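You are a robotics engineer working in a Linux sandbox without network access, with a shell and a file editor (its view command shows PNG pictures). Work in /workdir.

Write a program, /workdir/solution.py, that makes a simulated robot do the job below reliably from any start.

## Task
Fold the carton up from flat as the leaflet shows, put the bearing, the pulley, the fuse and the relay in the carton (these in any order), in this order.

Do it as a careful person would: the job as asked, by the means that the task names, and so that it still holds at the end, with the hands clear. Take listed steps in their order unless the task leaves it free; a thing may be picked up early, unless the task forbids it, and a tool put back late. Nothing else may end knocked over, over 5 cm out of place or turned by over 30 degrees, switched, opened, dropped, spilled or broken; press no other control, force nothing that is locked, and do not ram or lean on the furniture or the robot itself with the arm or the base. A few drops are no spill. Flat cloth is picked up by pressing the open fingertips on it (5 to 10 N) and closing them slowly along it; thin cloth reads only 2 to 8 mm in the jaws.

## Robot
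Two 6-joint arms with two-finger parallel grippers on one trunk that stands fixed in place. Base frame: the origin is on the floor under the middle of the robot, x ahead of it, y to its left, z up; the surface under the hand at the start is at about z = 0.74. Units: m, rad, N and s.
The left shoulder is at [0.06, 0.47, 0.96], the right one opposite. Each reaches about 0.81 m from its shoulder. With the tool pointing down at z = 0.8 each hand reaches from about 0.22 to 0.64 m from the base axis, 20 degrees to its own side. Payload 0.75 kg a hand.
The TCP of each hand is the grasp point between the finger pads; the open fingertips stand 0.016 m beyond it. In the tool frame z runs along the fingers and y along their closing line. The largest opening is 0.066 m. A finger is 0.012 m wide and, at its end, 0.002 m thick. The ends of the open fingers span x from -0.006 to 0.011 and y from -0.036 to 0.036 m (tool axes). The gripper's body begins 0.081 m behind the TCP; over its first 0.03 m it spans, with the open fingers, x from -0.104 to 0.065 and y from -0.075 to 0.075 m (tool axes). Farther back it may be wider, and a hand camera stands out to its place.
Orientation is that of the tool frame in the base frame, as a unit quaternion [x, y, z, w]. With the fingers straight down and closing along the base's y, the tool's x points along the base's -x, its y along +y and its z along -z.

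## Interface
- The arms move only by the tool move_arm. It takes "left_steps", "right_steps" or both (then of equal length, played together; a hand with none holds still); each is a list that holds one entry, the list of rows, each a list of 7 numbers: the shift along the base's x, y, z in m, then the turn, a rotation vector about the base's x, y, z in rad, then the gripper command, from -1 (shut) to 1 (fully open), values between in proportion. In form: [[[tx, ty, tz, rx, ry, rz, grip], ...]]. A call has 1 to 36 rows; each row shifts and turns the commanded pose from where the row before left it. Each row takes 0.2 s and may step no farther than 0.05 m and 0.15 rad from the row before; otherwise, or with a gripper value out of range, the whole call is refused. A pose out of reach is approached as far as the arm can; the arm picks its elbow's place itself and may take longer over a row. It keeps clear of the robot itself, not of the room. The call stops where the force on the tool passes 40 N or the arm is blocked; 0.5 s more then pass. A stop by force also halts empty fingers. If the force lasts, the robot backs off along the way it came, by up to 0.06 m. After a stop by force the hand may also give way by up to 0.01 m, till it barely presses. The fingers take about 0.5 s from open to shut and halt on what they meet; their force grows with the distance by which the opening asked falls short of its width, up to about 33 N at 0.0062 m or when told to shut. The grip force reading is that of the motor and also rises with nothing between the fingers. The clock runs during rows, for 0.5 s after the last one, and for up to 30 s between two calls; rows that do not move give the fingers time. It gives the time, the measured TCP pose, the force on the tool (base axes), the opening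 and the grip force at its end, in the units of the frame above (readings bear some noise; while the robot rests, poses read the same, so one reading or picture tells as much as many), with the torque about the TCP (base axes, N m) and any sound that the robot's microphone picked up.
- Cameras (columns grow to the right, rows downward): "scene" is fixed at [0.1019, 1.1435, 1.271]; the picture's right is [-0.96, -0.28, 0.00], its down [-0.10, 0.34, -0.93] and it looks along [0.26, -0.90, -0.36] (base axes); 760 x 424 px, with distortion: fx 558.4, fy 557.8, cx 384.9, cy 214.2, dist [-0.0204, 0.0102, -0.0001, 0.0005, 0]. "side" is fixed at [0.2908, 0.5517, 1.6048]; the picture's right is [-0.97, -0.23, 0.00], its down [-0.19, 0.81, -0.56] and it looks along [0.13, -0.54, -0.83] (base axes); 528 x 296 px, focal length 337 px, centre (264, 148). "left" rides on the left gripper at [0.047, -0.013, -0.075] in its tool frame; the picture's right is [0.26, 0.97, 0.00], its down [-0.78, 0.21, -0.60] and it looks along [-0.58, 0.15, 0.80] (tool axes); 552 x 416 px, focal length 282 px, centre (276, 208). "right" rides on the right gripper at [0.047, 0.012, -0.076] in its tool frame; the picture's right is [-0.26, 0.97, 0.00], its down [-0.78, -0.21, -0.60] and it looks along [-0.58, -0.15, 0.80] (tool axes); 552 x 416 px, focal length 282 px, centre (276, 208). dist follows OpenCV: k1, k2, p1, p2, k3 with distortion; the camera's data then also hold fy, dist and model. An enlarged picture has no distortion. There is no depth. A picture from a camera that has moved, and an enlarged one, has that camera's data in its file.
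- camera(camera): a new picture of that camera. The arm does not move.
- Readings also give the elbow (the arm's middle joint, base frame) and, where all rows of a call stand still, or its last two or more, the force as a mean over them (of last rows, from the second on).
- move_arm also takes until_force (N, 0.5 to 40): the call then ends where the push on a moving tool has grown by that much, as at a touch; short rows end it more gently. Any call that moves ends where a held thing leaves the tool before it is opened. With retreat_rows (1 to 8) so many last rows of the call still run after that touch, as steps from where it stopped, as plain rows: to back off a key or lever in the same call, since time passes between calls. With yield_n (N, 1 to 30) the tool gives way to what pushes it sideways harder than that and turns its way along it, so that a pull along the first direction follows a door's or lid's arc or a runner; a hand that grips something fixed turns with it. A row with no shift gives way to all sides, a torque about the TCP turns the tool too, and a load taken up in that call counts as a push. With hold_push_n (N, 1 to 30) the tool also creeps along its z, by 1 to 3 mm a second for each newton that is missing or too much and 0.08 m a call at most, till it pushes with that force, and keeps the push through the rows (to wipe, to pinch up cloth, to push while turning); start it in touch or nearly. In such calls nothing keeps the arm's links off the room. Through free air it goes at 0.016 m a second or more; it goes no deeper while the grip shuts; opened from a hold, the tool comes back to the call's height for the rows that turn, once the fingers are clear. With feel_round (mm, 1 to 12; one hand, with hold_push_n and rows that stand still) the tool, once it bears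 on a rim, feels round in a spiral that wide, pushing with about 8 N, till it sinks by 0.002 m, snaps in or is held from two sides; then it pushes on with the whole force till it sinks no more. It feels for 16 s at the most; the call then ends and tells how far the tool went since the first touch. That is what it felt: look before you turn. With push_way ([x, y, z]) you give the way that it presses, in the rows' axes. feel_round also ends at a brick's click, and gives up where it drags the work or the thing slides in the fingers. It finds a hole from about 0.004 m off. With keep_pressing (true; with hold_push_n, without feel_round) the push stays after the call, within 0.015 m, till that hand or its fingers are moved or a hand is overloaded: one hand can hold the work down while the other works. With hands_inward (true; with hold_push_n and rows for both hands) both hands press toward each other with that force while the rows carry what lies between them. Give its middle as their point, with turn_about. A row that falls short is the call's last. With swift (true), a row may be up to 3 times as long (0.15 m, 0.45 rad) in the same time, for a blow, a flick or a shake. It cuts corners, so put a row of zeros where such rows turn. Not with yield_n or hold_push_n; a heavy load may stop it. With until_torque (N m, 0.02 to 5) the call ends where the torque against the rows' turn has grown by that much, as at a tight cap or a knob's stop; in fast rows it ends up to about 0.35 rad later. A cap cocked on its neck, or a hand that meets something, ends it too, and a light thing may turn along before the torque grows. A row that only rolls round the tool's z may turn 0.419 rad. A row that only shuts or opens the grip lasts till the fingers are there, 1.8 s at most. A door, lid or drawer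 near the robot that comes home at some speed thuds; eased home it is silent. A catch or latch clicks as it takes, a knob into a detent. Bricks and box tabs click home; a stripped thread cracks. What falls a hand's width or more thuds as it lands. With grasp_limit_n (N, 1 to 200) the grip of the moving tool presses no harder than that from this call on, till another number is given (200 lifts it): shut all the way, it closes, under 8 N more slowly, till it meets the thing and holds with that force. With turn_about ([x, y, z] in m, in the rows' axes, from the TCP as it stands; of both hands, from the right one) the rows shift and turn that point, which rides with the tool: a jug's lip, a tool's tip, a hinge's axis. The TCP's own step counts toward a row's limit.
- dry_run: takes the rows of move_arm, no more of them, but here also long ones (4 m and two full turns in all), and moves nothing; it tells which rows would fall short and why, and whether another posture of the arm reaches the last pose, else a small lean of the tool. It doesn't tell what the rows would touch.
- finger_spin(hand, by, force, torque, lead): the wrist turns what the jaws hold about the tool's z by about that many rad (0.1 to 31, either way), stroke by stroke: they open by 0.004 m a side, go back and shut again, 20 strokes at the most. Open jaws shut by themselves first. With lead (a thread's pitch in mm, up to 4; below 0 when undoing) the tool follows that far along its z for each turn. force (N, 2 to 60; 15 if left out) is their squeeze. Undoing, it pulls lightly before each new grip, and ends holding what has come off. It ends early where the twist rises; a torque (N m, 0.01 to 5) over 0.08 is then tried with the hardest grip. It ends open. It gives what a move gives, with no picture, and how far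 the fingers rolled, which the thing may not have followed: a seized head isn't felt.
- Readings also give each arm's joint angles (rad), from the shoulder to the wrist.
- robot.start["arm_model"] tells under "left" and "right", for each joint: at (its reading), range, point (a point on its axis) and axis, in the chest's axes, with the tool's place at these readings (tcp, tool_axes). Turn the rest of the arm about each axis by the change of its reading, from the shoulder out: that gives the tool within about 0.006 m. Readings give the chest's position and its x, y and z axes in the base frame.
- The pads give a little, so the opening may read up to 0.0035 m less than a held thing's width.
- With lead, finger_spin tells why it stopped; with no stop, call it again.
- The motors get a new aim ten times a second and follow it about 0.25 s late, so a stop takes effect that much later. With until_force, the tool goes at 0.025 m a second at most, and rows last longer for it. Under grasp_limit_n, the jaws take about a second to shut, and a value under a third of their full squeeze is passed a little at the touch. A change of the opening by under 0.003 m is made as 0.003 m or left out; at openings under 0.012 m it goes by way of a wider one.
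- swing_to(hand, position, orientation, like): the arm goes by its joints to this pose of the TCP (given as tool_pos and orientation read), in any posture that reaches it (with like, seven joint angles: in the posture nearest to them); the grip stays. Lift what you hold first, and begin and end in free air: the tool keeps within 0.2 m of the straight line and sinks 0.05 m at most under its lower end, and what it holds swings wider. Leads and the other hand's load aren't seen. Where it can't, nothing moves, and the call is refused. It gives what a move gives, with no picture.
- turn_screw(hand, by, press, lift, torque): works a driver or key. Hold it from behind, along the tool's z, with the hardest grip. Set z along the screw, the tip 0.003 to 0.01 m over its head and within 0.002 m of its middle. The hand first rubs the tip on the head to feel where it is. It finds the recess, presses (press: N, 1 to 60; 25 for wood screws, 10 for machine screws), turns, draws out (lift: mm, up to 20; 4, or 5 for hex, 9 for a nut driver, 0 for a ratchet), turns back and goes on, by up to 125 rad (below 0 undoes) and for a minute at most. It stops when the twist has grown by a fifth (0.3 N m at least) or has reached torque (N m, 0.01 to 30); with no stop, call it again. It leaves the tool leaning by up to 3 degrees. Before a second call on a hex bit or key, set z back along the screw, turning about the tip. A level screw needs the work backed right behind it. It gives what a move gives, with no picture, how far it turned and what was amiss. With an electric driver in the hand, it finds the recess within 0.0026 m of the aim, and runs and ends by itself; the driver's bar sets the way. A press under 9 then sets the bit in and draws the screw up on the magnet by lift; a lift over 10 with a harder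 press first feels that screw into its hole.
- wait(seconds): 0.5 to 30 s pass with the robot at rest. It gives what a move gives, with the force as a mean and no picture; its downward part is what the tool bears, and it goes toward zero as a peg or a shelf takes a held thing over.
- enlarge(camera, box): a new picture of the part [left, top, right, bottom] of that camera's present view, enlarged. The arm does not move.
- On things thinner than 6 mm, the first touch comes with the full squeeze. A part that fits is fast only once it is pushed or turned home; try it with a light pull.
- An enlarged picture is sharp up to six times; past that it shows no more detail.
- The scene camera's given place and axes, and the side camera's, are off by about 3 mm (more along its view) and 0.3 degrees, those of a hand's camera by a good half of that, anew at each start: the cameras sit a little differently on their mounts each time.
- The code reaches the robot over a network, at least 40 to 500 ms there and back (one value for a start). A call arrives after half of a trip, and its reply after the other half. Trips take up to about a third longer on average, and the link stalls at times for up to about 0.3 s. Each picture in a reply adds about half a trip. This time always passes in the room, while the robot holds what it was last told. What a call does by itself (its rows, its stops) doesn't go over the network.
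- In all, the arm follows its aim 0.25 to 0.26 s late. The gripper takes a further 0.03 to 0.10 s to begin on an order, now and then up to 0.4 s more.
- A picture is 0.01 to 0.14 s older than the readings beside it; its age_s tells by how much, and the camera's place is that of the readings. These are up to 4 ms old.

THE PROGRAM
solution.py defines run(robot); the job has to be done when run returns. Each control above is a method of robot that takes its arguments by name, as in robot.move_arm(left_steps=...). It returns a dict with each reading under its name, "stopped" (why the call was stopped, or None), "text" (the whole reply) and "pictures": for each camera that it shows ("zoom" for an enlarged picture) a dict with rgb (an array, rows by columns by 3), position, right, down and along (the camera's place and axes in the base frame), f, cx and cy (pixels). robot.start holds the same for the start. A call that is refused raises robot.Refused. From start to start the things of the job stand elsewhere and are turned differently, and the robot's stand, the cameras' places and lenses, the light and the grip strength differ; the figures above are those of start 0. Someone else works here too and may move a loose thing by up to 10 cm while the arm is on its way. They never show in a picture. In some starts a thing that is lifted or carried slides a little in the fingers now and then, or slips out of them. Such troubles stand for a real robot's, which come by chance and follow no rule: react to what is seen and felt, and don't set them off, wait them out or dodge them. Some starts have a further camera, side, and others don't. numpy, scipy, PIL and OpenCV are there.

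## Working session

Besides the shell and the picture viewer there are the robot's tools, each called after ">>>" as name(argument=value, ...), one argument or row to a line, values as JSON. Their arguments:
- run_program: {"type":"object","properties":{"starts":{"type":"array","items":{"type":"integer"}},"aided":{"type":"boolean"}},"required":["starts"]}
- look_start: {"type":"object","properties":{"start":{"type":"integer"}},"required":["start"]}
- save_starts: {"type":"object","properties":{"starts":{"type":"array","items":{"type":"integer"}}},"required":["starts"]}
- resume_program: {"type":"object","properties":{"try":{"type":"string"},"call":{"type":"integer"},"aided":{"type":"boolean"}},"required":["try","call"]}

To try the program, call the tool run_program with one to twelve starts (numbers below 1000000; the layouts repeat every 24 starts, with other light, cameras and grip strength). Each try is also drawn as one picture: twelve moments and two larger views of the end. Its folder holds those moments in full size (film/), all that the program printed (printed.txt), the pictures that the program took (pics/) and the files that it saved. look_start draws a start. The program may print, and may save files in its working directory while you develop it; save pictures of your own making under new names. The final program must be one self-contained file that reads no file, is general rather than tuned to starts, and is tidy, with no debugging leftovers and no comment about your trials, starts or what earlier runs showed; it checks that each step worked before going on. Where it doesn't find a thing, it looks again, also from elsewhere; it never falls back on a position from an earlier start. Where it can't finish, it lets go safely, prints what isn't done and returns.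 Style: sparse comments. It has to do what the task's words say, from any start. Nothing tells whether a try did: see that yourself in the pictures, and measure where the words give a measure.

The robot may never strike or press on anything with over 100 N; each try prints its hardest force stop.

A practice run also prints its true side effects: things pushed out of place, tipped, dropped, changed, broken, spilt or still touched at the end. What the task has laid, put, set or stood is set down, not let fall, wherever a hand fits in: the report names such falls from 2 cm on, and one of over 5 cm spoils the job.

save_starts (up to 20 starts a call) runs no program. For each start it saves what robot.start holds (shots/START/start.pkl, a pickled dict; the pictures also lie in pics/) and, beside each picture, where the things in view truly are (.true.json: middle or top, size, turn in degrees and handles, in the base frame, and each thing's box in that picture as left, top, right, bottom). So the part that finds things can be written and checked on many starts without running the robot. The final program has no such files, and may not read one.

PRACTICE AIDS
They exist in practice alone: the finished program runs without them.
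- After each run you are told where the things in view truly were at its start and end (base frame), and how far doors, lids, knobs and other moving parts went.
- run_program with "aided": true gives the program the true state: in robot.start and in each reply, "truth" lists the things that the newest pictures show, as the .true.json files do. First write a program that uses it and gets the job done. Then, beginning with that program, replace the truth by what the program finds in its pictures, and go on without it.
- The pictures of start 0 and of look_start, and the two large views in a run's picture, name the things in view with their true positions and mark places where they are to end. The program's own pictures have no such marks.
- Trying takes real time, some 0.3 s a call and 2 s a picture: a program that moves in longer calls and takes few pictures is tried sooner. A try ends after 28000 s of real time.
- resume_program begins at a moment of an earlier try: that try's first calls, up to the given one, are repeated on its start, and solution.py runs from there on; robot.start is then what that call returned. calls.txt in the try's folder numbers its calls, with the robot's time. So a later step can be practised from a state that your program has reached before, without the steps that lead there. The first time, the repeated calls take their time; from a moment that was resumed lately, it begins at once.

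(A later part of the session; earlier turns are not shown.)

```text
start 183: the program ran to its end; ended at 950 s after 483 calls; force stops 0; side effects: none; picture: runs/083_start183/film.png
truly, at the start (base frame, m): carton middle [0.499, 0.077, 0.741], turned 75.0 degrees; bearing middle [0.62, 0.459, 0.75], turned -21.0 degrees; carton inside top [0.495, 0.078, 0.743], turned 75.0 degrees; pulley middle [0.442, 0.319, 0.755], turned -48.0 degrees; fuse middle [0.479, -0.253, 0.754], turned 83.0 degrees; relay middle [0.698, -0.187, 0.756], turned -131.0 degrees; carton right back ear middle [0.436, 0.248, 0.741], turned to 0.0 degrees (shut 90.0, open 0.0); carton right wall top middle [0.545, 0.251, 0.741], turned to 0.0 degrees (shut 90.0, open 0.0); carton right outer wall middle [0.536, 0.219, 0.741], turned to 0.0 degrees (shut 90.0, open 0.0); carton right inner wall middle [0.553, 0.281, 0.741], turned to 0.0 degrees (shut 90.0, open 0.0); carton back wall middle [0.397, 0.103, 0.741], turned to 0.0 degrees (shut 90.0, open 0.0); carton left back ear middle [0.36, -0.041, 0.741], turned to 0.0 degrees (shut 90.0, open 0.0); carton right front ear middle [0.638, 0.195, 0.741], turned to 0.0 degrees (shut 90.0, open 0.0); carton left wall top middle [0.453, -0.097, 0.741], turned to 0.0 degrees (shut 90.0, open 0.0); carton left inner wall middle [0.445, -0.128, 0.741], turned to 0.0 degrees (shut 90.0, open 0.0); carton left outer wall middle [0.461, -0.066, 0.741], turned to 0.0 degrees (shut 90.0, open 0.0)
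truly, at the end (base frame, m): carton middle [0.442, -0.006, 0.741], turned 91.0 degrees; bearing middle [0.62, 0.459, 0.75], turned -21.0 degrees; carton inside top [0.438, -0.006, 0.743], turned 91.0 degrees; pulley middle [0.436, 0.422, 0.755], turned -48.0 degrees; fuse middle [0.476, -0.429, 0.754], turned 83.0 degrees; relay middle [0.698, -0.187, 0.756], turned -131.0 degrees; carton left inner wall middle [0.447, -0.212, 0.768], turned to 0.6 degrees (shut 90.0, open 0.0); carton left wall top middle [0.446, -0.184, 0.753], turned to 18.3 degrees (shut 90.0, open 0.0); carton right wall top middle [0.439, 0.11, 0.8], turned to 85.5 degrees (shut 90.0, open 0.0); carton left back ear middle [0.4, -0.133, 0.771], turned to 71.0 degrees (shut 90.0, open 0.0); carton left outer wall middle [0.445, -0.153, 0.746], turned to 9.6 degrees (shut 90.0, open 0.0); carton right outer wall middle [0.439, 0.113, 0.771], turned to 89.5 degrees (shut 90.0, open 0.0); carton right inner wall middle [0.439, 0.106, 0.771], turned to 93.8 degrees (shut 90.0, open 0.0); carton right back ear middle [0.396, 0.108, 0.771], turned to 89.6 degrees (shut 90.0, open 0.0); carton left front ear middle [0.488, -0.126, 0.771], turned to 79.7 degrees (shut 90.0, open 0.0); carton right front ear middle [0.482, 0.111, 0.771], turned to 89.6 degrees (shut 90.0, open 0.0)
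truly, parts that move: carton right back ear turns from 90 (shut) to 0 (open) degrees: 0 at the start, -74.3 to 90.1 on the way, 89.6 at the end; carton right wall top turns from 90 (shut) to 0 (open) degrees: 0 at the start, 0 to 98.3 on the way, 85.5 at the end; carton right outer wall turns from 90 (shut) to 0 (open) degrees: 0 at the start, -0.2 to 90.5 on the way, 89.5 at the end; carton right inner wall turns from 90 (shut) to 0 (open) degrees: 0 at the start, -0.1 to 112.2 on the way, 93.8 at the end; carton back wall turns from 90 (shut) to 0 (open) degrees: 0 at the start, -0.1 to 160.1 on the way, 87.7 at the end; carton left back ear turns from 90 (shut) to 0 (open) degrees: 0 at the start, -74.3 to 74.3 on the way, 71 at the end; carton right front ear turns from 90 (shut) to 0 (open) degrees: 0 at the start, -65 to 90.1 on the way, 89.6 at the end; carton left wall top turns from 90 (shut) to 0 (open) degrees: 0 at the start, -0.7 to 44.6 on the way, 18.3 at the end
Trying to roll the right end over: the end wall stays down.
Trying to roll the right end over: the end wall stays down.
Trying to roll the right end over: the end wall stays down.
Trying to roll the right end over: the end wall stays down.
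Trying to roll the right end over: the end wall stays down.
Not done: roll the right end over; put the bearing in the carton; put the pulley in the carton; put the relay in the carton; put the fuse in the carton.

start 184: the program ran to its end; ended at 804 s after 439 calls; force stops 0; side effects: none; picture: runs/083_start184/film.png
truly, at the start (base frame, m): carton middle [0.431, 0.1, 0.741], turned -120.0 degrees; bearing middle [0.498, 0.453, 0.75], turned -119.0 degrees; carton inside top [0.434, 0.098, 0.743], turned -120.0 degrees; pulley middle [0.584, 0.335, 0.755], turned -167.0 degrees; fuse middle [0.329, -0.322, 0.754], turned 123.0 degrees; relay middle [0.521, -0.263, 0.756], turned -21.0 degrees; carton right back ear middle [0.446, -0.081, 0.741], turned to 0.0 degrees (shut 90.0, open 0.0); carton right inner wall middle [0.325, -0.083, 0.741], turned to 0.0 degrees (shut 90.0, open 0.0); carton right wall top middle [0.341, -0.056, 0.741], turned to 0.0 degrees (shut 90.0, open 0.0); carton right outer wall middle [0.357, -0.027, 0.741], turned to 0.0 degrees (shut 90.0, open 0.0); carton left front ear middle [0.415, 0.282, 0.741], turned to 0.0 degrees (shut 90.0, open 0.0); carton left outer wall middle [0.505, 0.228, 0.741], turned to 0.0 degrees (shut 90.0, open 0.0); carton left wall top middle [0.521, 0.256, 0.741], turned to 0.0 degrees (shut 90.0, open 0.0); carton front wall middle [0.339, 0.153, 0.741], turned to 0.0 degrees (shut 90.0, open 0.0); carton left inner wall middle [0.537, 0.284, 0.741], turned to 0.0 degrees (shut 90.0, open 0.0); carton right front ear middle [0.266, 0.023, 0.741], turned to 0.0 degrees (shut 90.0, open 0.0)
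truly, at the end (base frame, m): carton middle [0.4, 0.001, 0.741], turned -89.0 degrees; bearing middle [0.368, 0.058, 0.753], turned -114.0 degrees; carton inside top [0.404, 0.001, 0.743], turned -89.0 degrees; pulley middle [0.435, 0.058, 0.758], turned -158.0 degrees; fuse middle [0.397, -0.059, 0.757], turned -178.0 degrees; relay middle [0.404, -0.001, 0.759], turned 1.0 degrees; carton right wall top middle [0.402, -0.114, 0.799], turned to 92.6 degrees (shut 90.0, open 0.0); carton left wall top middle [0.397, 0.116, 0.799], turned to 92.0 degrees (shut 90.0, open 0.0); carton right outer wall middle [0.402, -0.118, 0.771], turned to 89.5 degrees (shut 90.0, open 0.0); carton left outer wall middle [0.397, 0.119, 0.771], turned to 89.5 degrees (shut 90.0, open 0.0); carton right inner wall middle [0.402, -0.11, 0.771], turned to 86.7 degrees (shut 90.0, open 0.0); carton left inner wall middle [0.398, 0.112, 0.771], turned to 87.3 degrees (shut 90.0, open 0.0); carton right back ear middle [0.444, -0.113, 0.77], turned to 89.6 degrees (shut 90.0, open 0.0); carton left back ear middle [0.44, 0.117, 0.77], turned to 89.6 degrees (shut 90.0, open 0.0); carton left front ear middle [0.355, 0.115, 0.77], turned to 89.6 degrees (shut 90.0, open 0.0); carton front wall middle [0.323, 0.0, 0.771], turned to 89.4 degrees (shut 90.0, open 0.0)
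truly, parts that move: carton right back ear turns from 90 (shut) to 0 (open) degrees: 0 at the start, -70.8 to 90 on the way, 89.6 at the end; carton right inner wall turns from 90 (shut) to 0 (open) degrees: 0 at the start, 0 to 109.6 on the way, 86.7 at the end; carton right wall top turns from 90 (shut) to 0 (open) degrees: 0 at the start, 0 to 99.6 on the way, 92.6 at the end; carton right outer wall turns from 90 (shut) to 0 (open) degrees: 0 at the start, -2.3 to 90.5 on the way, 89.5 at the end; carton left front ear turns from 90 (shut) to 0 (open) degrees: 0 at the start, -74.2 to 90.1 on the way, 89.6 at the end; carton left outer wall turns from 90 (shut) to 0 (open) degrees: 0 at the start, -0.2 to 90.5 on the way, 89.5 at the end; carton left wall top turns from 90 (shut) to 0 (open) degrees: 0 at the start, 0 to 98.9 on the way, 92 at the end; carton front wall turns from 90 (shut) to 0 (open) degrees: 0 at the start, 0 to 160.1 on the way, 89.4 at the end
The carton is folded and holds all four parts.

start 185: the program ran to its end; ended at 724 s after 457 calls; force stops 0; side effects: none; picture: runs/083_start185/film.png
truly, at the start (base frame, m): carton middle [0.406, 0.07, 0.741], turned 112.0 degrees; bearing middle [0.605, 0.306, 0.75], turned 21.0 degrees; carton inside top [0.402, 0.069, 0.743], turned 112.0 degrees; pulley middle [0.417, 0.356, 0.755], turned -20.0 degrees; fuse middle [0.333, -0.316, 0.754], turned -131.0 degrees; relay middle [0.449, -0.28, 0.756], turned -161.0 degrees; carton right outer wall middle [0.35, 0.207, 0.741], turned to 0.0 degrees (shut 90.0, open 0.0); carton right wall top middle [0.338, 0.237, 0.741], turned to 0.0 degrees (shut 90.0, open 0.0); carton right inner wall middle [0.326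, 0.266, 0.741], turned to 0.0 degrees (shut 90.0, open 0.0); carton right front ear middle [0.446, 0.248, 0.741], turned to 0.0 degrees (shut 90.0, open 0.0); carton right back ear middle [0.253, 0.17, 0.741], turned to 0.0 degrees (shut 90.0, open 0.0); carton front wall middle [0.504, 0.11, 0.741], turned to 0.0 degrees (shut 90.0, open 0.0); carton back wall middle [0.308, 0.031, 0.741], turned to 0.0 degrees (shut 90.0, open 0.0); carton left back ear middle [0.365, -0.108, 0.741], turned to 0.0 degrees (shut 90.0, open 0.0); carton left outer wall middle [0.461, -0.067, 0.741], turned to 0.0 degrees (shut 90.0, open 0.0); carton left wall top middle [0.473, -0.097, 0.741], turned to 0.0 degrees (shut 90.0, open 0.0)
truly, at the end (base frame, m): carton middle [0.402, 0.0, 0.741], turned 93.0 degrees; bearing middle [0.366, 0.059, 0.753], turned 30.0 degrees; carton inside top [0.398, -0.001, 0.743], turned 93.0 degrees; pulley middle [0.43, 0.061, 0.758], turned -9.0 degrees; fuse middle [0.405, -0.062, 0.757], turned -176.0 degrees; relay middle [0.395, -0.003, 0.759], turned -175.0 degrees; carton right wall top middle [0.396, 0.115, 0.799], turned to 92.4 degrees (shut 90.0, open 0.0); carton left wall top middle [0.409, -0.115, 0.799], turned to 92.9 degrees (shut 90.0, open 0.0); carton right outer wall middle [0.396, 0.118, 0.771], turned to 89.5 degrees (shut 90.0, open 0.0); carton left outer wall middle [0.409, -0.119, 0.771], turned to 89.5 degrees (shut 90.0, open 0.0); carton right inner wall middle [0.396, 0.111, 0.771], turned to 86.9 degrees (shut 90.0, open 0.0); carton right front ear middle [0.438, 0.117, 0.77], turned to 89.6 degrees (shut 90.0, open 0.0); carton right back ear middle [0.354, 0.112, 0.77], turned to 89.6 degrees (shut 90.0,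 open 0.0); carton left inner wall middle [0.409, -0.112, 0.771], turned to 86.4 degrees (shut 90.0, open 0.0); carton left back ear middle [0.367, -0.118, 0.77], turned to 89.6 degrees (shut 90.0, open 0.0); carton left front ear middle [0.451, -0.113, 0.77], turned to 89.6 degrees (shut 90.0, open 0.0)
truly, parts that move: carton right outer wall turns from 90 (shut) to 0 (open) degrees: 0 at the start, -0.2 to 90.7 on the way, 89.5 at the end; carton right wall top turns from 90 (shut) to 0 (open) degrees: 0 at the start, 0 to 99.3 on the way, 92.4 at the end; carton right inner wall turns from 90 (shut) to 0 (open) degrees: 0 at the start, -0.1 to 110.2 on the way, 86.9 at the end; carton right front ear turns from 90 (shut) to 0 (open) degrees: 0 at the start, -65.9 to 92.4 on the way, 89.6 at the end; carton right back ear turns from 90 (shut) to 0 (open) degrees: 0 at the start, -74.4 to 92.7 on the way, 89.6 at the end; carton front wall turns from 90 (shut) to 0 (open) degrees: 0 at the start, -0.1 to 158.9 on the way, 89.3 at the end; carton back wall turns from 90 (shut) to 0 (open) degrees: 0 at the start, -0.1 to 160.1 on the way, 89.3 at the end; carton left back ear turns from 90 (shut) to 0 (open) degrees: 0 at the start, -74.4 to 90 on the way, 89.6 at the end
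The carton is folded and holds all four parts.

start 186: the program ran to its end; ended at 806 s after 467 calls; force stops 0; side effects: none; picture: runs/083_start186/film.png
truly, at the start (base frame, m): carton middle [0.452, 0.069, 0.741], turned -90.0 degrees; bearing middle [0.371, 0.34, 0.75], turned -65.0 degrees; carton inside top [0.456, 0.069, 0.743], turned -90.0 degrees; pulley middle [0.547, 0.337, 0.755], turned 0.0 degrees; fuse middle [0.352, -0.235, 0.754], turned -25.0 degrees; relay middle [0.453, -0.266, 0.756], turned 180.0 degrees; carton right front ear middle [0.348, -0.08, 0.741], turned to 0.0 degrees (shut 90.0, open 0.0); carton right inner wall middle [0.452, -0.143, 0.741], turned to 0.0 degrees (shut 90.0, open 0.0); carton right wall top middle [0.452, -0.111, 0.741], turned to 0.0 degrees (shut 90.0, open 0.0); carton right outer wall middle [0.452, -0.079, 0.741], turned to 0.0 degrees (shut 90.0, open 0.0); carton left front ear middle [0.349, 0.219, 0.741], turned to 0.0 degrees (shut 90.0, open 0.0); carton left wall top middle [0.453, 0.249, 0.741], turned to 0.0 degrees (shut 90.0, open 0.0); carton left outer wall middle [0.453, 0.216, 0.741], turned to 0.0 degrees (shut 90.0, open 0.0); carton left inner wall middle [0.453, 0.28, 0.741], turned to 0.0 degrees (shut 90.0, open 0.0); carton front wall middle [0.347, 0.069, 0.741], turned to 0.0 degrees (shut 90.0, open 0.0); carton right back ear middle [0.556, -0.081, 0.741], turned to 0.0 degrees (shut 90.0, open 0.0)
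truly, at the end (base frame, m): carton middle [0.413, -0.001, 0.741], turned -89.0 degrees; bearing middle [0.377, 0.056, 0.753], turned -55.0 degrees; carton inside top [0.417, -0.001, 0.743], turned -89.0 degrees; pulley middle [0.443, 0.056, 0.758], turned 7.0 degrees; fuse middle [0.412, -0.061, 0.757], turned 2.0 degrees; relay middle [0.404, -0.005, 0.759], turned -178.0 degrees; carton right wall top middle [0.416, -0.116, 0.799], turned to 93.3 degrees (shut 90.0, open 0.0); carton left wall top middle [0.41, 0.114, 0.8], turned to 89.5 degrees (shut 90.0, open 0.0); carton right outer wall middle [0.416, -0.119, 0.771], turned to 89.5 degrees (shut 90.0, open 0.0); carton left outer wall middle [0.41, 0.118, 0.771], turned to 89.5 degrees (shut 90.0, open 0.0); carton right inner wall middle [0.416, -0.112, 0.771], turned to 86.0 degrees (shut 90.0, open 0.0); carton left inner wall middle [0.41, 0.111, 0.771], turned to 89.8 degrees (shut 90.0, open 0.0); carton right back ear middle [0.458, -0.115, 0.77], turned to 89.6 degrees (shut 90.0, open 0.0); carton left front ear middle [0.368, 0.113, 0.77], turned to 89.6 degrees (shut 90.0, open 0.0); carton left back ear middle [0.452, 0.115, 0.77], turned to 89.6 degrees (shut 90.0, open 0.0); carton front wall middle [0.336, -0.003, 0.771], turned to 89.3 degrees (shut 90.0, open 0.0)
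truly, parts that move: carton right front ear turns from 90 (shut) to 0 (open) degrees: 0 at the start, -75.6 to 90 on the way, 89.6 at the end; carton right inner wall turns from 90 (shut) to 0 (open) degrees: 0 at the start, 0 to 111.6 on the way, 86 at the end; carton right wall top turns from 90 (shut) to 0 (open) degrees: 0 at the start, 0 to 98.8 on the way, 93.3 at the end; carton right outer wall turns from 90 (shut) to 0 (open) degrees: 0 at the start, -2.7 to 90.5 on the way, 89.5 at the end; carton left front ear turns from 90 (shut) to 0 (open) degrees: 0 at the start, -75.6 to 90.1 on the way, 89.6 at the end; carton left wall top turns from 90 (shut) to 0 (open) degrees: 0 at the start, 0 to 99.2 on the way, 89.5 at the end; carton left outer wall turns from 90 (shut) to 0 (open) degrees: 0 at the start, -0.1 to 90.5 on the way, 89.5 at the end; carton left inner wall turns from 90 (shut) to 0 (open) degrees: 0 at the start, -0.3 to 113.1 on the way, 89.8 at the end
The carton is folded and holds all four parts.

start 187: the program ran to its end; ended at 808 s after 424 calls; force stops 0; side effects: none; picture: runs/083_start187/film.png
truly, at the start (base frame, m): carton middle [0.363, -0.002, 0.741], turned -58.0 degrees; bearing middle [0.414, 0.478, 0.75], turned -147.0 degrees; carton inside top [0.366, 0.0, 0.743], turned -58.0 degrees; pulley middle [0.295, 0.298, 0.755], turned -58.0 degrees; fuse middle [0.586, -0.299, 0.754], turned -26.0 degrees; relay middle [0.422, -0.449, 0.756], turned -137.0 degrees; carton right front ear middle [0.354, -0.184, 0.741], turned to 0.0 degrees (shut 90.0, open 0.0); carton front wall middle [0.273, -0.058, 0.741], turned to 0.0 degrees (shut 90.0, open 0.0); carton right outer wall middle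 [0.441, -0.127, 0.741], turned to 0.0 degrees (shut 90.0, open 0.0); carton right wall top middle [0.458, -0.155, 0.741], turned to 0.0 degrees (shut 90.0, open 0.0); carton left outer wall middle [0.285, 0.123, 0.741], turned to 0.0 degrees (shut 90.0, open 0.0); carton right inner wall middle [0.475, -0.182, 0.741], turned to 0.0 degrees (shut 90.0, open 0.0); carton left back ear middle [0.372, 0.18, 0.741], turned to 0.0 degrees (shut 90.0, open 0.0); carton left wall top middle [0.268, 0.15, 0.741], turned to 0.0 degrees (shut 90.0, open 0.0); carton left inner wall middle [0.251, 0.178, 0.741], turned to 0.0 degrees (shut 90.0, open 0.0); carton right back ear middle [0.53, -0.074, 0.741], turned to 0.0 degrees (shut 90.0, open 0.0)
truly, at the end (base frame, m): carton middle [0.402, -0.007, 0.741], turned -85.0 degrees; bearing middle [0.363, 0.049, 0.753], turned -144.0 degrees; carton inside top [0.406, -0.006, 0.743], turned -85.0 degrees; pulley middle [0.425, 0.053, 0.758], turned -68.0 degrees; fuse middle [0.404, -0.067, 0.757], turned 4.0 degrees; relay middle [0.394, -0.011, 0.759], turned -175.0 degrees; carton left wall top middle [0.393, 0.108, 0.799], turned to 92.4 degrees (shut 90.0, open 0.0); carton right wall top middle [0.411, -0.122, 0.799], turned to 92.8 degrees (shut 90.0, open 0.0); carton left outer wall middle [0.392, 0.111, 0.771], turned to 89.5 degrees (shut 90.0, open 0.0); carton right outer wall middle [0.411, -0.125, 0.771], turned to 89.5 degrees (shut 90.0, open 0.0); carton left inner wall middle [0.393, 0.104, 0.771], turned to 86.9 degrees (shut 90.0, open 0.0); carton left back ear middle [0.435, 0.111, 0.77], turned to 89.6 degrees (shut 90.0, open 0.0); carton right inner wall middle [0.41, -0.118, 0.771], turned to 86.5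 degrees (shut 90.0, open 0.0); carton right front ear middle [0.369, -0.125, 0.77], turned to 89.6 degrees (shut 90.0, open 0.0); carton left front ear middle [0.351, 0.105, 0.77], turned to 89.6 degrees (shut 90.0, open 0.0); carton right back ear middle [0.453, -0.118, 0.77], turned to 89.6 degrees (shut 90.0, open 0.0)
truly, parts that move: carton right front ear turns from 90 (shut) to 0 (open) degrees: 0 at the start, -75.6 to 90 on the way, 89.6 at the end; carton front wall turns from 90 (shut) to 0 (open) degrees: 0 at the start, 0 to 160.5 on the way, 89.3 at the end; carton right outer wall turns from 90 (shut) to 0 (open) degrees: 0 at the start, -3 to 90.5 on the way, 89.5 at the end; carton right wall top turns from 90 (shut) to 0 (open) degrees: 0 at the start, 0 to 98.7 on the way, 92.8 at the end; carton left outer wall turns from 90 (shut) to 0 (open) degrees: 0 at the start, -0.1 to 90.5 on the way, 89.5 at the end; carton right inner wall turns from 90 (shut) to 0 (open) degrees: 0 at the start, 0 to 109.8 on the way, 86.5 at the end; carton left back ear turns from 90 (shut) to 0 (open) degrees: 0 at the start, -66 to 90.1 on the way, 89.6 at the end; carton left wall top turns from 90 (shut) to 0 (open) degrees: 0 at the start, 0 to 98.2 on the way, 92.4 at the end
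The carton is folded and holds all four parts.

start 188: the program ran to its end; ended at 940 s after 503 calls; force stops 0; side effects: none; picture: runs/083_start188/film.png
truly, at the start (base frame, m): carton middle [0.48, 0.051, 0.741], turned -119.0 degrees; bearing middle [0.575, 0.407, 0.75], turned -175.0 degrees; carton inside top [0.483, 0.049, 0.743], turned -119.0 degrees; pulley middle [0.386, 0.297, 0.755], turned 13.0 degrees; fuse middle [0.602, -0.366, 0.754], turned -69.0 degrees; relay middle [0.377, -0.419, 0.756], turned 149.0 degrees; carton front wall middle [0.388, 0.103, 0.741], turned to 0.0 degrees (shut 90.0, open 0.0); carton left front ear middle [0.461, 0.233, 0.741], turned to 0.0 degrees (shut 90.0, open 0.0); carton right front ear middle [0.316, -0.029, 0.741], turned to 0.0 degrees (shut 90.0, open 0.0); carton right inner wall middle [0.377, -0.134, 0.741], turned to 0.0 degrees (shut 90.0, open 0.0); carton left outer wall middle [0.551, 0.18, 0.741], turned to 0.0 degrees (shut 90.0, open 0.0); carton right wall top middle [0.393, -0.106, 0.741], turned to 0.0 degrees (shut 90.0, open 0.0); carton right outer wall middle [0.409, -0.078, 0.741], turned to 0.0 degrees (shut 90.0, open 0.0); carton left wall top middle [0.567, 0.209, 0.741], turned to 0.0 degrees (shut 90.0, open 0.0); carton left inner wall middle [0.583, 0.237, 0.741], turned to 0.0 degrees (shut 90.0, open 0.0); carton right back ear middle [0.499, -0.13, 0.741], turned to 0.0 degrees (shut 90.0, open 0.0)
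truly, at the end (base frame, m): carton middle [0.389, -0.005, 0.741], turned -86.0 degrees; bearing middle [0.351, 0.051, 0.753], turned -164.0 degrees; carton inside top [0.393, -0.005, 0.743], turned -86.0 degrees; pulley middle [0.413, 0.054, 0.758], turned 21.0 degrees; fuse middle [0.388, -0.062, 0.757], turned 3.0 degrees; relay middle [0.375, -0.006, 0.759], turned -175.0 degrees; carton right wall top middle [0.397, -0.12, 0.799], turned to 92.4 degrees (shut 90.0, open 0.0); carton left wall top middle [0.382, 0.11, 0.799], turned to 92.0 degrees (shut 90.0, open 0.0); carton right outer wall middle [0.397, -0.124, 0.771], turned to 89.5 degrees (shut 90.0, open 0.0); carton left outer wall middle [0.382, 0.113, 0.771], turned to 89.5 degrees (shut 90.0, open 0.0); carton right inner wall middle [0.397, -0.117, 0.771], turned to 86.9 degrees (shut 90.0, open 0.0); carton right front ear middle [0.355, -0.123, 0.77], turned to 89.6 degrees (shut 90.0, open 0.0); carton left inner wall middle [0.382, 0.106, 0.771], turned to 87.3 degrees (shut 90.0, open 0.0); carton right back ear middle [0.439, -0.118, 0.77], turned to 89.6 degrees (shut 90.0, open 0.0); carton left back ear middle [0.424, 0.112, 0.77], turned to 89.6 degrees (shut 90.0, open 0.0); carton left front ear middle [0.34, 0.107, 0.77], turned to 89.6 degrees (shut 90.0, open 0.0)
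truly, parts that move: carton front wall turns from 90 (shut) to 0 (open) degrees: 0 at the start, 0 to 160.7 on the way, 89.3 at the end; carton left front ear turns from 90 (shut) to 0 (open) degrees: 0 at the start, -76.3 to 90 on the way, 89.6 at the end; carton right front ear turns from 90 (shut) to 0 (open) degrees: 0 at the start, -76.3 to 90 on the way, 89.6 at the end; carton right inner wall turns from 90 (shut) to 0 (open) degrees: 0 at the start, 0 to 110.4 on the way, 86.9 at the end; carton left outer wall turns from 90 (shut) to 0 (open) degrees: 0 at the start, -0.2 to 90.5 on the way, 89.5 at the end; carton right wall top turns from 90 (shut) to 0 (open) degrees: 0 at the start, -0.3 to 99.1 on the way, 92.4 at the end; carton right outer wall turns from 90 (shut) to 0 (open) degrees: 0 at the start, -2.8 to 90.4 on the way, 89.5 at the end; carton left wall top turns from 90 (shut) to 0 (open) degrees: 0 at the start, -0.1 to 99.1 on the way, 92 at the end
Trying to move the pulley aside: the jaws missed the pulley.
Trying to raise the front wall: the wall did not come up with its ear.
Trying to roll the left end over: the end slips off the finger.
The carton is folded and holds all four parts.

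start 189: the program ran to its end; ended at 839 s after 447 calls; force stops 0; side effects: none; picture: runs/083_start189/film.png
truly, at the start (base frame, m): carton middle [0.356, 0.002, 0.741], turned 58.0 degrees; bearing middle [0.26, 0.397, 0.75], turned 109.0 degrees; carton inside top [0.353, 0.004, 0.743], turned 58.0 degrees; pulley middle [0.345, 0.313, 0.755], turned -39.0 degrees; fuse middle [0.263, -0.28, 0.754], turned -62.0 degrees; relay middle [0.624, -0.345, 0.756], turned -46.0 degrees; carton right back ear middle [0.348, 0.184, 0.741], turned to 0.0 degrees (shut 90.0, open 0.0); carton right inner wall middle [0.469, 0.181, 0.741], turned to 0.0 degrees (shut 90.0, open 0.0); carton right wall top middle [0.452, 0.154, 0.741], turned to 0.0 degrees (shut 90.0, open 0.0); carton right outer wall middle [0.435, 0.127, 0.741], turned to 0.0 degrees (shut 90.0, open 0.0); carton right front ear middle [0.524, 0.073, 0.741], turned to 0.0 degrees (shut 90.0, open 0.0); carton left outer wall middle [0.278, -0.123, 0.741], turned to 0.0 degrees (shut 90.0, open 0.0); carton left wall top middle [0.261, -0.15, 0.741], turned to 0.0 degrees (shut 90.0, open 0.0); carton left inner wall middle [0.244, -0.177, 0.741], turned to 0.0 degrees (shut 90.0, open 0.0); carton left back ear middle [0.188, -0.069, 0.741], turned to 0.0 degrees (shut 90.0, open 0.0); carton back wall middle [0.267, 0.058, 0.741], turned to 0.0 degrees (shut 90.0, open 0.0)
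truly, at the end (base frame, m): carton middle [0.402, 0.004, 0.741], turned 92.0 degrees; bearing middle [0.372, 0.062, 0.753], turned 132.0 degrees; carton inside top [0.398, 0.003, 0.743], turned 92.0 degrees; pulley middle [0.435, 0.065, 0.758], turned -31.0 degrees; fuse middle [0.4, -0.057, 0.757], turned 3.0 degrees; relay middle [0.406, 0.002, 0.759], turned 2.0 degrees; carton left wall top middle [0.407, -0.112, 0.799], turned to 92.8 degrees (shut 90.0, open 0.0); carton right wall top middle [0.398, 0.119, 0.799], turned to 92.1 degrees (shut 90.0, open 0.0); carton left outer wall middle [0.407, -0.115, 0.771], turned to 89.5 degrees (shut 90.0, open 0.0); carton right outer wall middle [0.398, 0.122, 0.771], turned to 89.5 degrees (shut 90.0, open 0.0); carton left inner wall middle [0.406, -0.108, 0.771], turned to 86.5 degrees (shut 90.0, open 0.0); carton left back ear middle [0.364, -0.113, 0.77], turned to 89.6 degrees (shut 90.0, open 0.0); carton right inner wall middle [0.398, 0.115, 0.771], turned to 87.2 degrees (shut 90.0, open 0.0); carton left front ear middle [0.449, -0.11, 0.77], turned to 89.6 degrees (shut 90.0, open 0.0); carton right front ear middle [0.44, 0.12, 0.77], turned to 89.6 degrees (shut 90.0, open 0.0); carton right back ear middle [0.356, 0.117, 0.77], turned to 89.6 degrees (shut 90.0, open 0.0)
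truly, parts that move: carton right back ear turns from 90 (shut) to 0 (open) degrees: 0 at the start, -73.8 to 90 on the way, 89.6 at the end; carton right inner wall turns from 90 (shut) to 0 (open) degrees: 0 at the start, -0.1 to 111 on the way, 87.2 at the end; carton right wall top turns from 90 (shut) to 0 (open) degrees: 0 at the start, 0 to 98 on the way, 92.1 at the end; carton right outer wall turns from 90 (shut) to 0 (open) degrees: 0 at the start, -0.2 to 90.5 on the way, 89.5 at the end; carton right front ear turns from 90 (shut) to 0 (open) degrees: 0 at the start, -65.9 to 90 on the way, 89.6 at the end; carton left outer wall turns from 90 (shut) to 0 (open) degrees: 0 at the start, -2.9 to 90.5 on the way, 89.5 at the end; carton left wall top turns from 90 (shut) to 0 (open) degrees: 0 at the start, 0 to 99.7 on the way, 92.8 at the end; carton left inner wall turns from 90 (shut) to 0 (open) degrees: 0 at the start, 0 to 112.3 on the way, 86.5 at the end
Trying to put the relay in the carton: the jaws missed the relay.
The carton is folded and holds all four parts.

start 190: the program ran to its end; ended at 721 s after 414 calls; force stops 0; side effects: none; picture: runs/083_start190/film.png
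truly, at the start (base frame, m): carton middle [0.387, 0.04, 0.741], turned -87.0 degrees; bearing middle [0.319, 0.31, 0.75], turned -17.0 degrees; carton inside top [0.391, 0.041, 0.743], turned -87.0 degrees; pulley middle [0.31, 0.403, 0.755], turned -13.0 degrees; fuse middle [0.399, -0.374, 0.754], turned 105.0 degrees; relay middle [0.625, -0.202, 0.756], turned 36.0 degrees; carton left inner wall middle [0.376, 0.252, 0.741], turned to 0.0 degrees (shut 90.0, open 0.0); carton left wall top middle [0.378, 0.22, 0.741], turned to 0.0 degrees (shut 90.0, open 0.0); carton left outer wall middle [0.379, 0.188, 0.741], turned to 0.0 degrees (shut 90.0, open 0.0); carton left back ear middle [0.483, 0.195, 0.741], turned to 0.0 degrees (shut 90.0, open 0.0); carton left front ear middle [0.275, 0.184, 0.741], turned to 0.0 degrees (shut 90.0, open 0.0); carton right front ear middle [0.291, -0.114, 0.741], turned to 0.0 degrees (shut 90.0, open 0.0); carton right outer wall middle [0.395, -0.107, 0.741], turned to 0.0 degrees (shut 90.0, open 0.0); carton right wall top middle [0.396, -0.139, 0.741], turned to 0.0 degrees (shut 90.0, open 0.0); carton back wall middle [0.493, 0.046, 0.741], turned to 0.0 degrees (shut 90.0, open 0.0); carton front wall middle [0.281, 0.035, 0.741], turned to 0.0 degrees (shut 90.0, open 0.0)
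truly, at the end (base frame, m): carton middle [0.397, 0.002, 0.741], turned -88.0 degrees; bearing middle [0.355, 0.057, 0.753], turned -11.0 degrees; carton inside top [0.401, 0.002, 0.743], turned -88.0 degrees; pulley middle [0.423, 0.06, 0.758], turned 6.0 degrees; fuse middle [0.391, -0.057, 0.757], turned 1.0 degrees; relay middle [0.396, -0.001, 0.759], turned 1.0 degrees; carton right wall top middle [0.402, -0.114, 0.799], turned to 92.0 degrees (shut 90.0, open 0.0); carton left wall top middle [0.393, 0.117, 0.799], turned to 91.4 degrees (shut 90.0, open 0.0); carton right outer wall middle [0.402, -0.117, 0.771], turned to 89.5 degrees (shut 90.0, open 0.0); carton left outer wall middle [0.393, 0.12, 0.771], turned to 89.5 degrees (shut 90.0, open 0.0); carton right inner wall middle [0.402, -0.11, 0.771], turned to 87.3 degrees (shut 90.0, open 0.0); carton right front ear middle [0.36, -0.115, 0.77], turned to 89.6 degrees (shut 90.0, open 0.0); carton left inner wall middle [0.393, 0.113, 0.771], turned to 87.9 degrees (shut 90.0, open 0.0); carton left back ear middle [0.435, 0.118, 0.77], turned to 89.6 degrees (shut 90.0, open 0.0); carton right back ear middle [0.444, -0.112, 0.77], turned to 89.6 degrees (shut 90.0, open 0.0); carton left front ear middle [0.351, 0.115, 0.77], turned to 89.6 degrees (shut 90.0, open 0.0)
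truly, parts that move: carton left inner wall turns from 90 (shut) to 0 (open) degrees: 0 at the start, -0.1 to 110.5 on the way, 87.9 at the end; carton left wall top turns from 90 (shut) to 0 (open) degrees: 0 at the start, 0 to 99 on the way, 91.4 at the end; carton left outer wall turns from 90 (shut) to 0 (open) degrees: 0 at the start, -0.1 to 91.3 on the way, 89.5 at the end; carton left back ear turns from 90 (shut) to 0 (open) degrees: 0 at the start, -59.4 to 97.5 on the way, 89.6 at the end; carton left front ear turns from 90 (shut) to 0 (open) degrees: 0 at the start, -57.7 to 96.4 on the way, 89.6 at the end; carton right front ear turns from 90 (shut) to 0 (open) degrees: 0 at the start, -57.7 to 90 on the way, 89.6 at the end; carton right outer wall turns from 90 (shut) to 0 (open) degrees: 0 at the start, -3.3 to 90.5 on the way, 89.5 at the end; carton right wall top turns from 90 (shut) to 0 (open) degrees: 0 at the start, 0 to 99.5 on the way, 92 at the end
The carton is folded and holds all four parts.

start 191: the program ran to its end; ended at 811 s after 464 calls; force stops 0; side effects: none; picture: runs/083_start191/film.png
truly, at the start (base frame, m): carton middle [0.465, 0.088, 0.741], turned -101.0 degrees; bearing middle [0.316, 0.353, 0.75], turned 84.0 degrees; carton inside top [0.469, 0.088, 0.743], turned -101.0 degrees; pulley middle [0.542, 0.345, 0.755], turned -56.0 degrees; fuse middle [0.462, -0.309, 0.754], turned 44.0 degrees; relay middle [0.592, -0.282, 0.756], turned 54.0 degrees; carton left front ear middle [0.393, 0.256, 0.741], turned to 0.0 degrees (shut 90.0, open 0.0); carton front wall middle [0.362, 0.109, 0.741], turned to 0.0 degrees (shut 90.0, open 0.0); carton left outer wall middle [0.495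, 0.233, 0.741], turned to 0.0 degrees (shut 90.0, open 0.0); carton left wall top middle [0.501, 0.265, 0.741], turned to 0.0 degrees (shut 90.0, open 0.0); carton left inner wall middle [0.507, 0.296, 0.741], turned to 0.0 degrees (shut 90.0, open 0.0); carton right front ear middle [0.334, -0.038, 0.741], turned to 0.0 degrees (shut 90.0, open 0.0); carton right inner wall middle [0.424, -0.119, 0.741], turned to 0.0 degrees (shut 90.0, open 0.0); carton right wall top middle [0.43, -0.088, 0.741], turned to 0.0 degrees (shut 90.0, open 0.0); carton right outer wall middle [0.436, -0.056, 0.741], turned to 0.0 degrees (shut 90.0, open 0.0); carton left back ear middle [0.597, 0.214, 0.741], turned to 0.0 degrees (shut 90.0, open 0.0)
truly, at the end (base frame, m): carton middle [0.398, 0.001, 0.741], turned -88.0 degrees; bearing middle [0.364, 0.059, 0.753], turned 94.0 degrees; carton inside top [0.402, 0.001, 0.743], turned -88.0 degrees; pulley middle [0.43, 0.058, 0.758], turned -49.0 degrees; fuse middle [0.397, -0.058, 0.757], turned 2.0 degrees; relay middle [0.407, 0.001, 0.759], turned 1.0 degrees; carton right wall top middle [0.403, -0.114, 0.799], turned to 92.8 degrees (shut 90.0, open 0.0); carton left wall top middle [0.394, 0.116, 0.799], turned to 91.4 degrees (shut 90.0, open 0.0); carton right outer wall middle [0.403, -0.118, 0.771], turned to 89.5 degrees (shut 90.0, open 0.0); carton left outer wall middle [0.394, 0.119, 0.771], turned to 89.5 degrees (shut 90.0, open 0.0); carton right inner wall middle [0.403, -0.111, 0.771], turned to 86.4 degrees (shut 90.0, open 0.0); carton left inner wall middle [0.394, 0.112, 0.771], turned to 87.8 degrees (shut 90.0, open 0.0); carton right front ear middle [0.361, -0.116, 0.77], turned to 89.6 degrees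 (shut 90.0, open 0.0); carton right back ear middle [0.445, -0.113, 0.77], turned to 89.6 degrees (shut 90.0, open 0.0); carton left front ear middle [0.352, 0.114, 0.77], turned to 89.6 degrees (shut 90.0, open 0.0); carton left back ear middle [0.436, 0.117, 0.77], turned to 89.6 degrees (shut 90.0, open 0.0)
truly, parts that move: carton left front ear turns from 90 (shut) to 0 (open) degrees: 0 at the start, -73.5 to 95 on the way, 89.6 at the end; carton front wall turns from 90 (shut) to 0 (open) degrees: 0 at the start, -0.1 to 160 on the way, 89.3 at the end; carton left outer wall turns from 90 (shut) to 0 (open) degrees: 0 at the start, -0.2 to 91.1 on the way, 89.5 at the end; carton left wall top turns from 90 (shut) to 0 (open) degrees: 0 at the start, 0 to 99.3 on the way, 91.4 at the end; carton left inner wall turns from 90 (shut) to 0 (open) degrees: 0 at the start, -0.1 to 112.1 on the way, 87.8 at the end; carton right front ear turns from 90 (shut) to 0 (open) degrees: 0 at the start, -73.5 to 90 on the way, 89.6 at the end; carton right inner wall turns from 90 (shut) to 0 (open) degrees: 0 at the start, 0 to 111.9 on the way, 86.4 at the end; carton right wall top turns from 90 (shut) to 0 (open) degrees: 0 at the start, 0 to 98.8 on the way, 92.8 at the end
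The carton is folded and holds all four parts.
```

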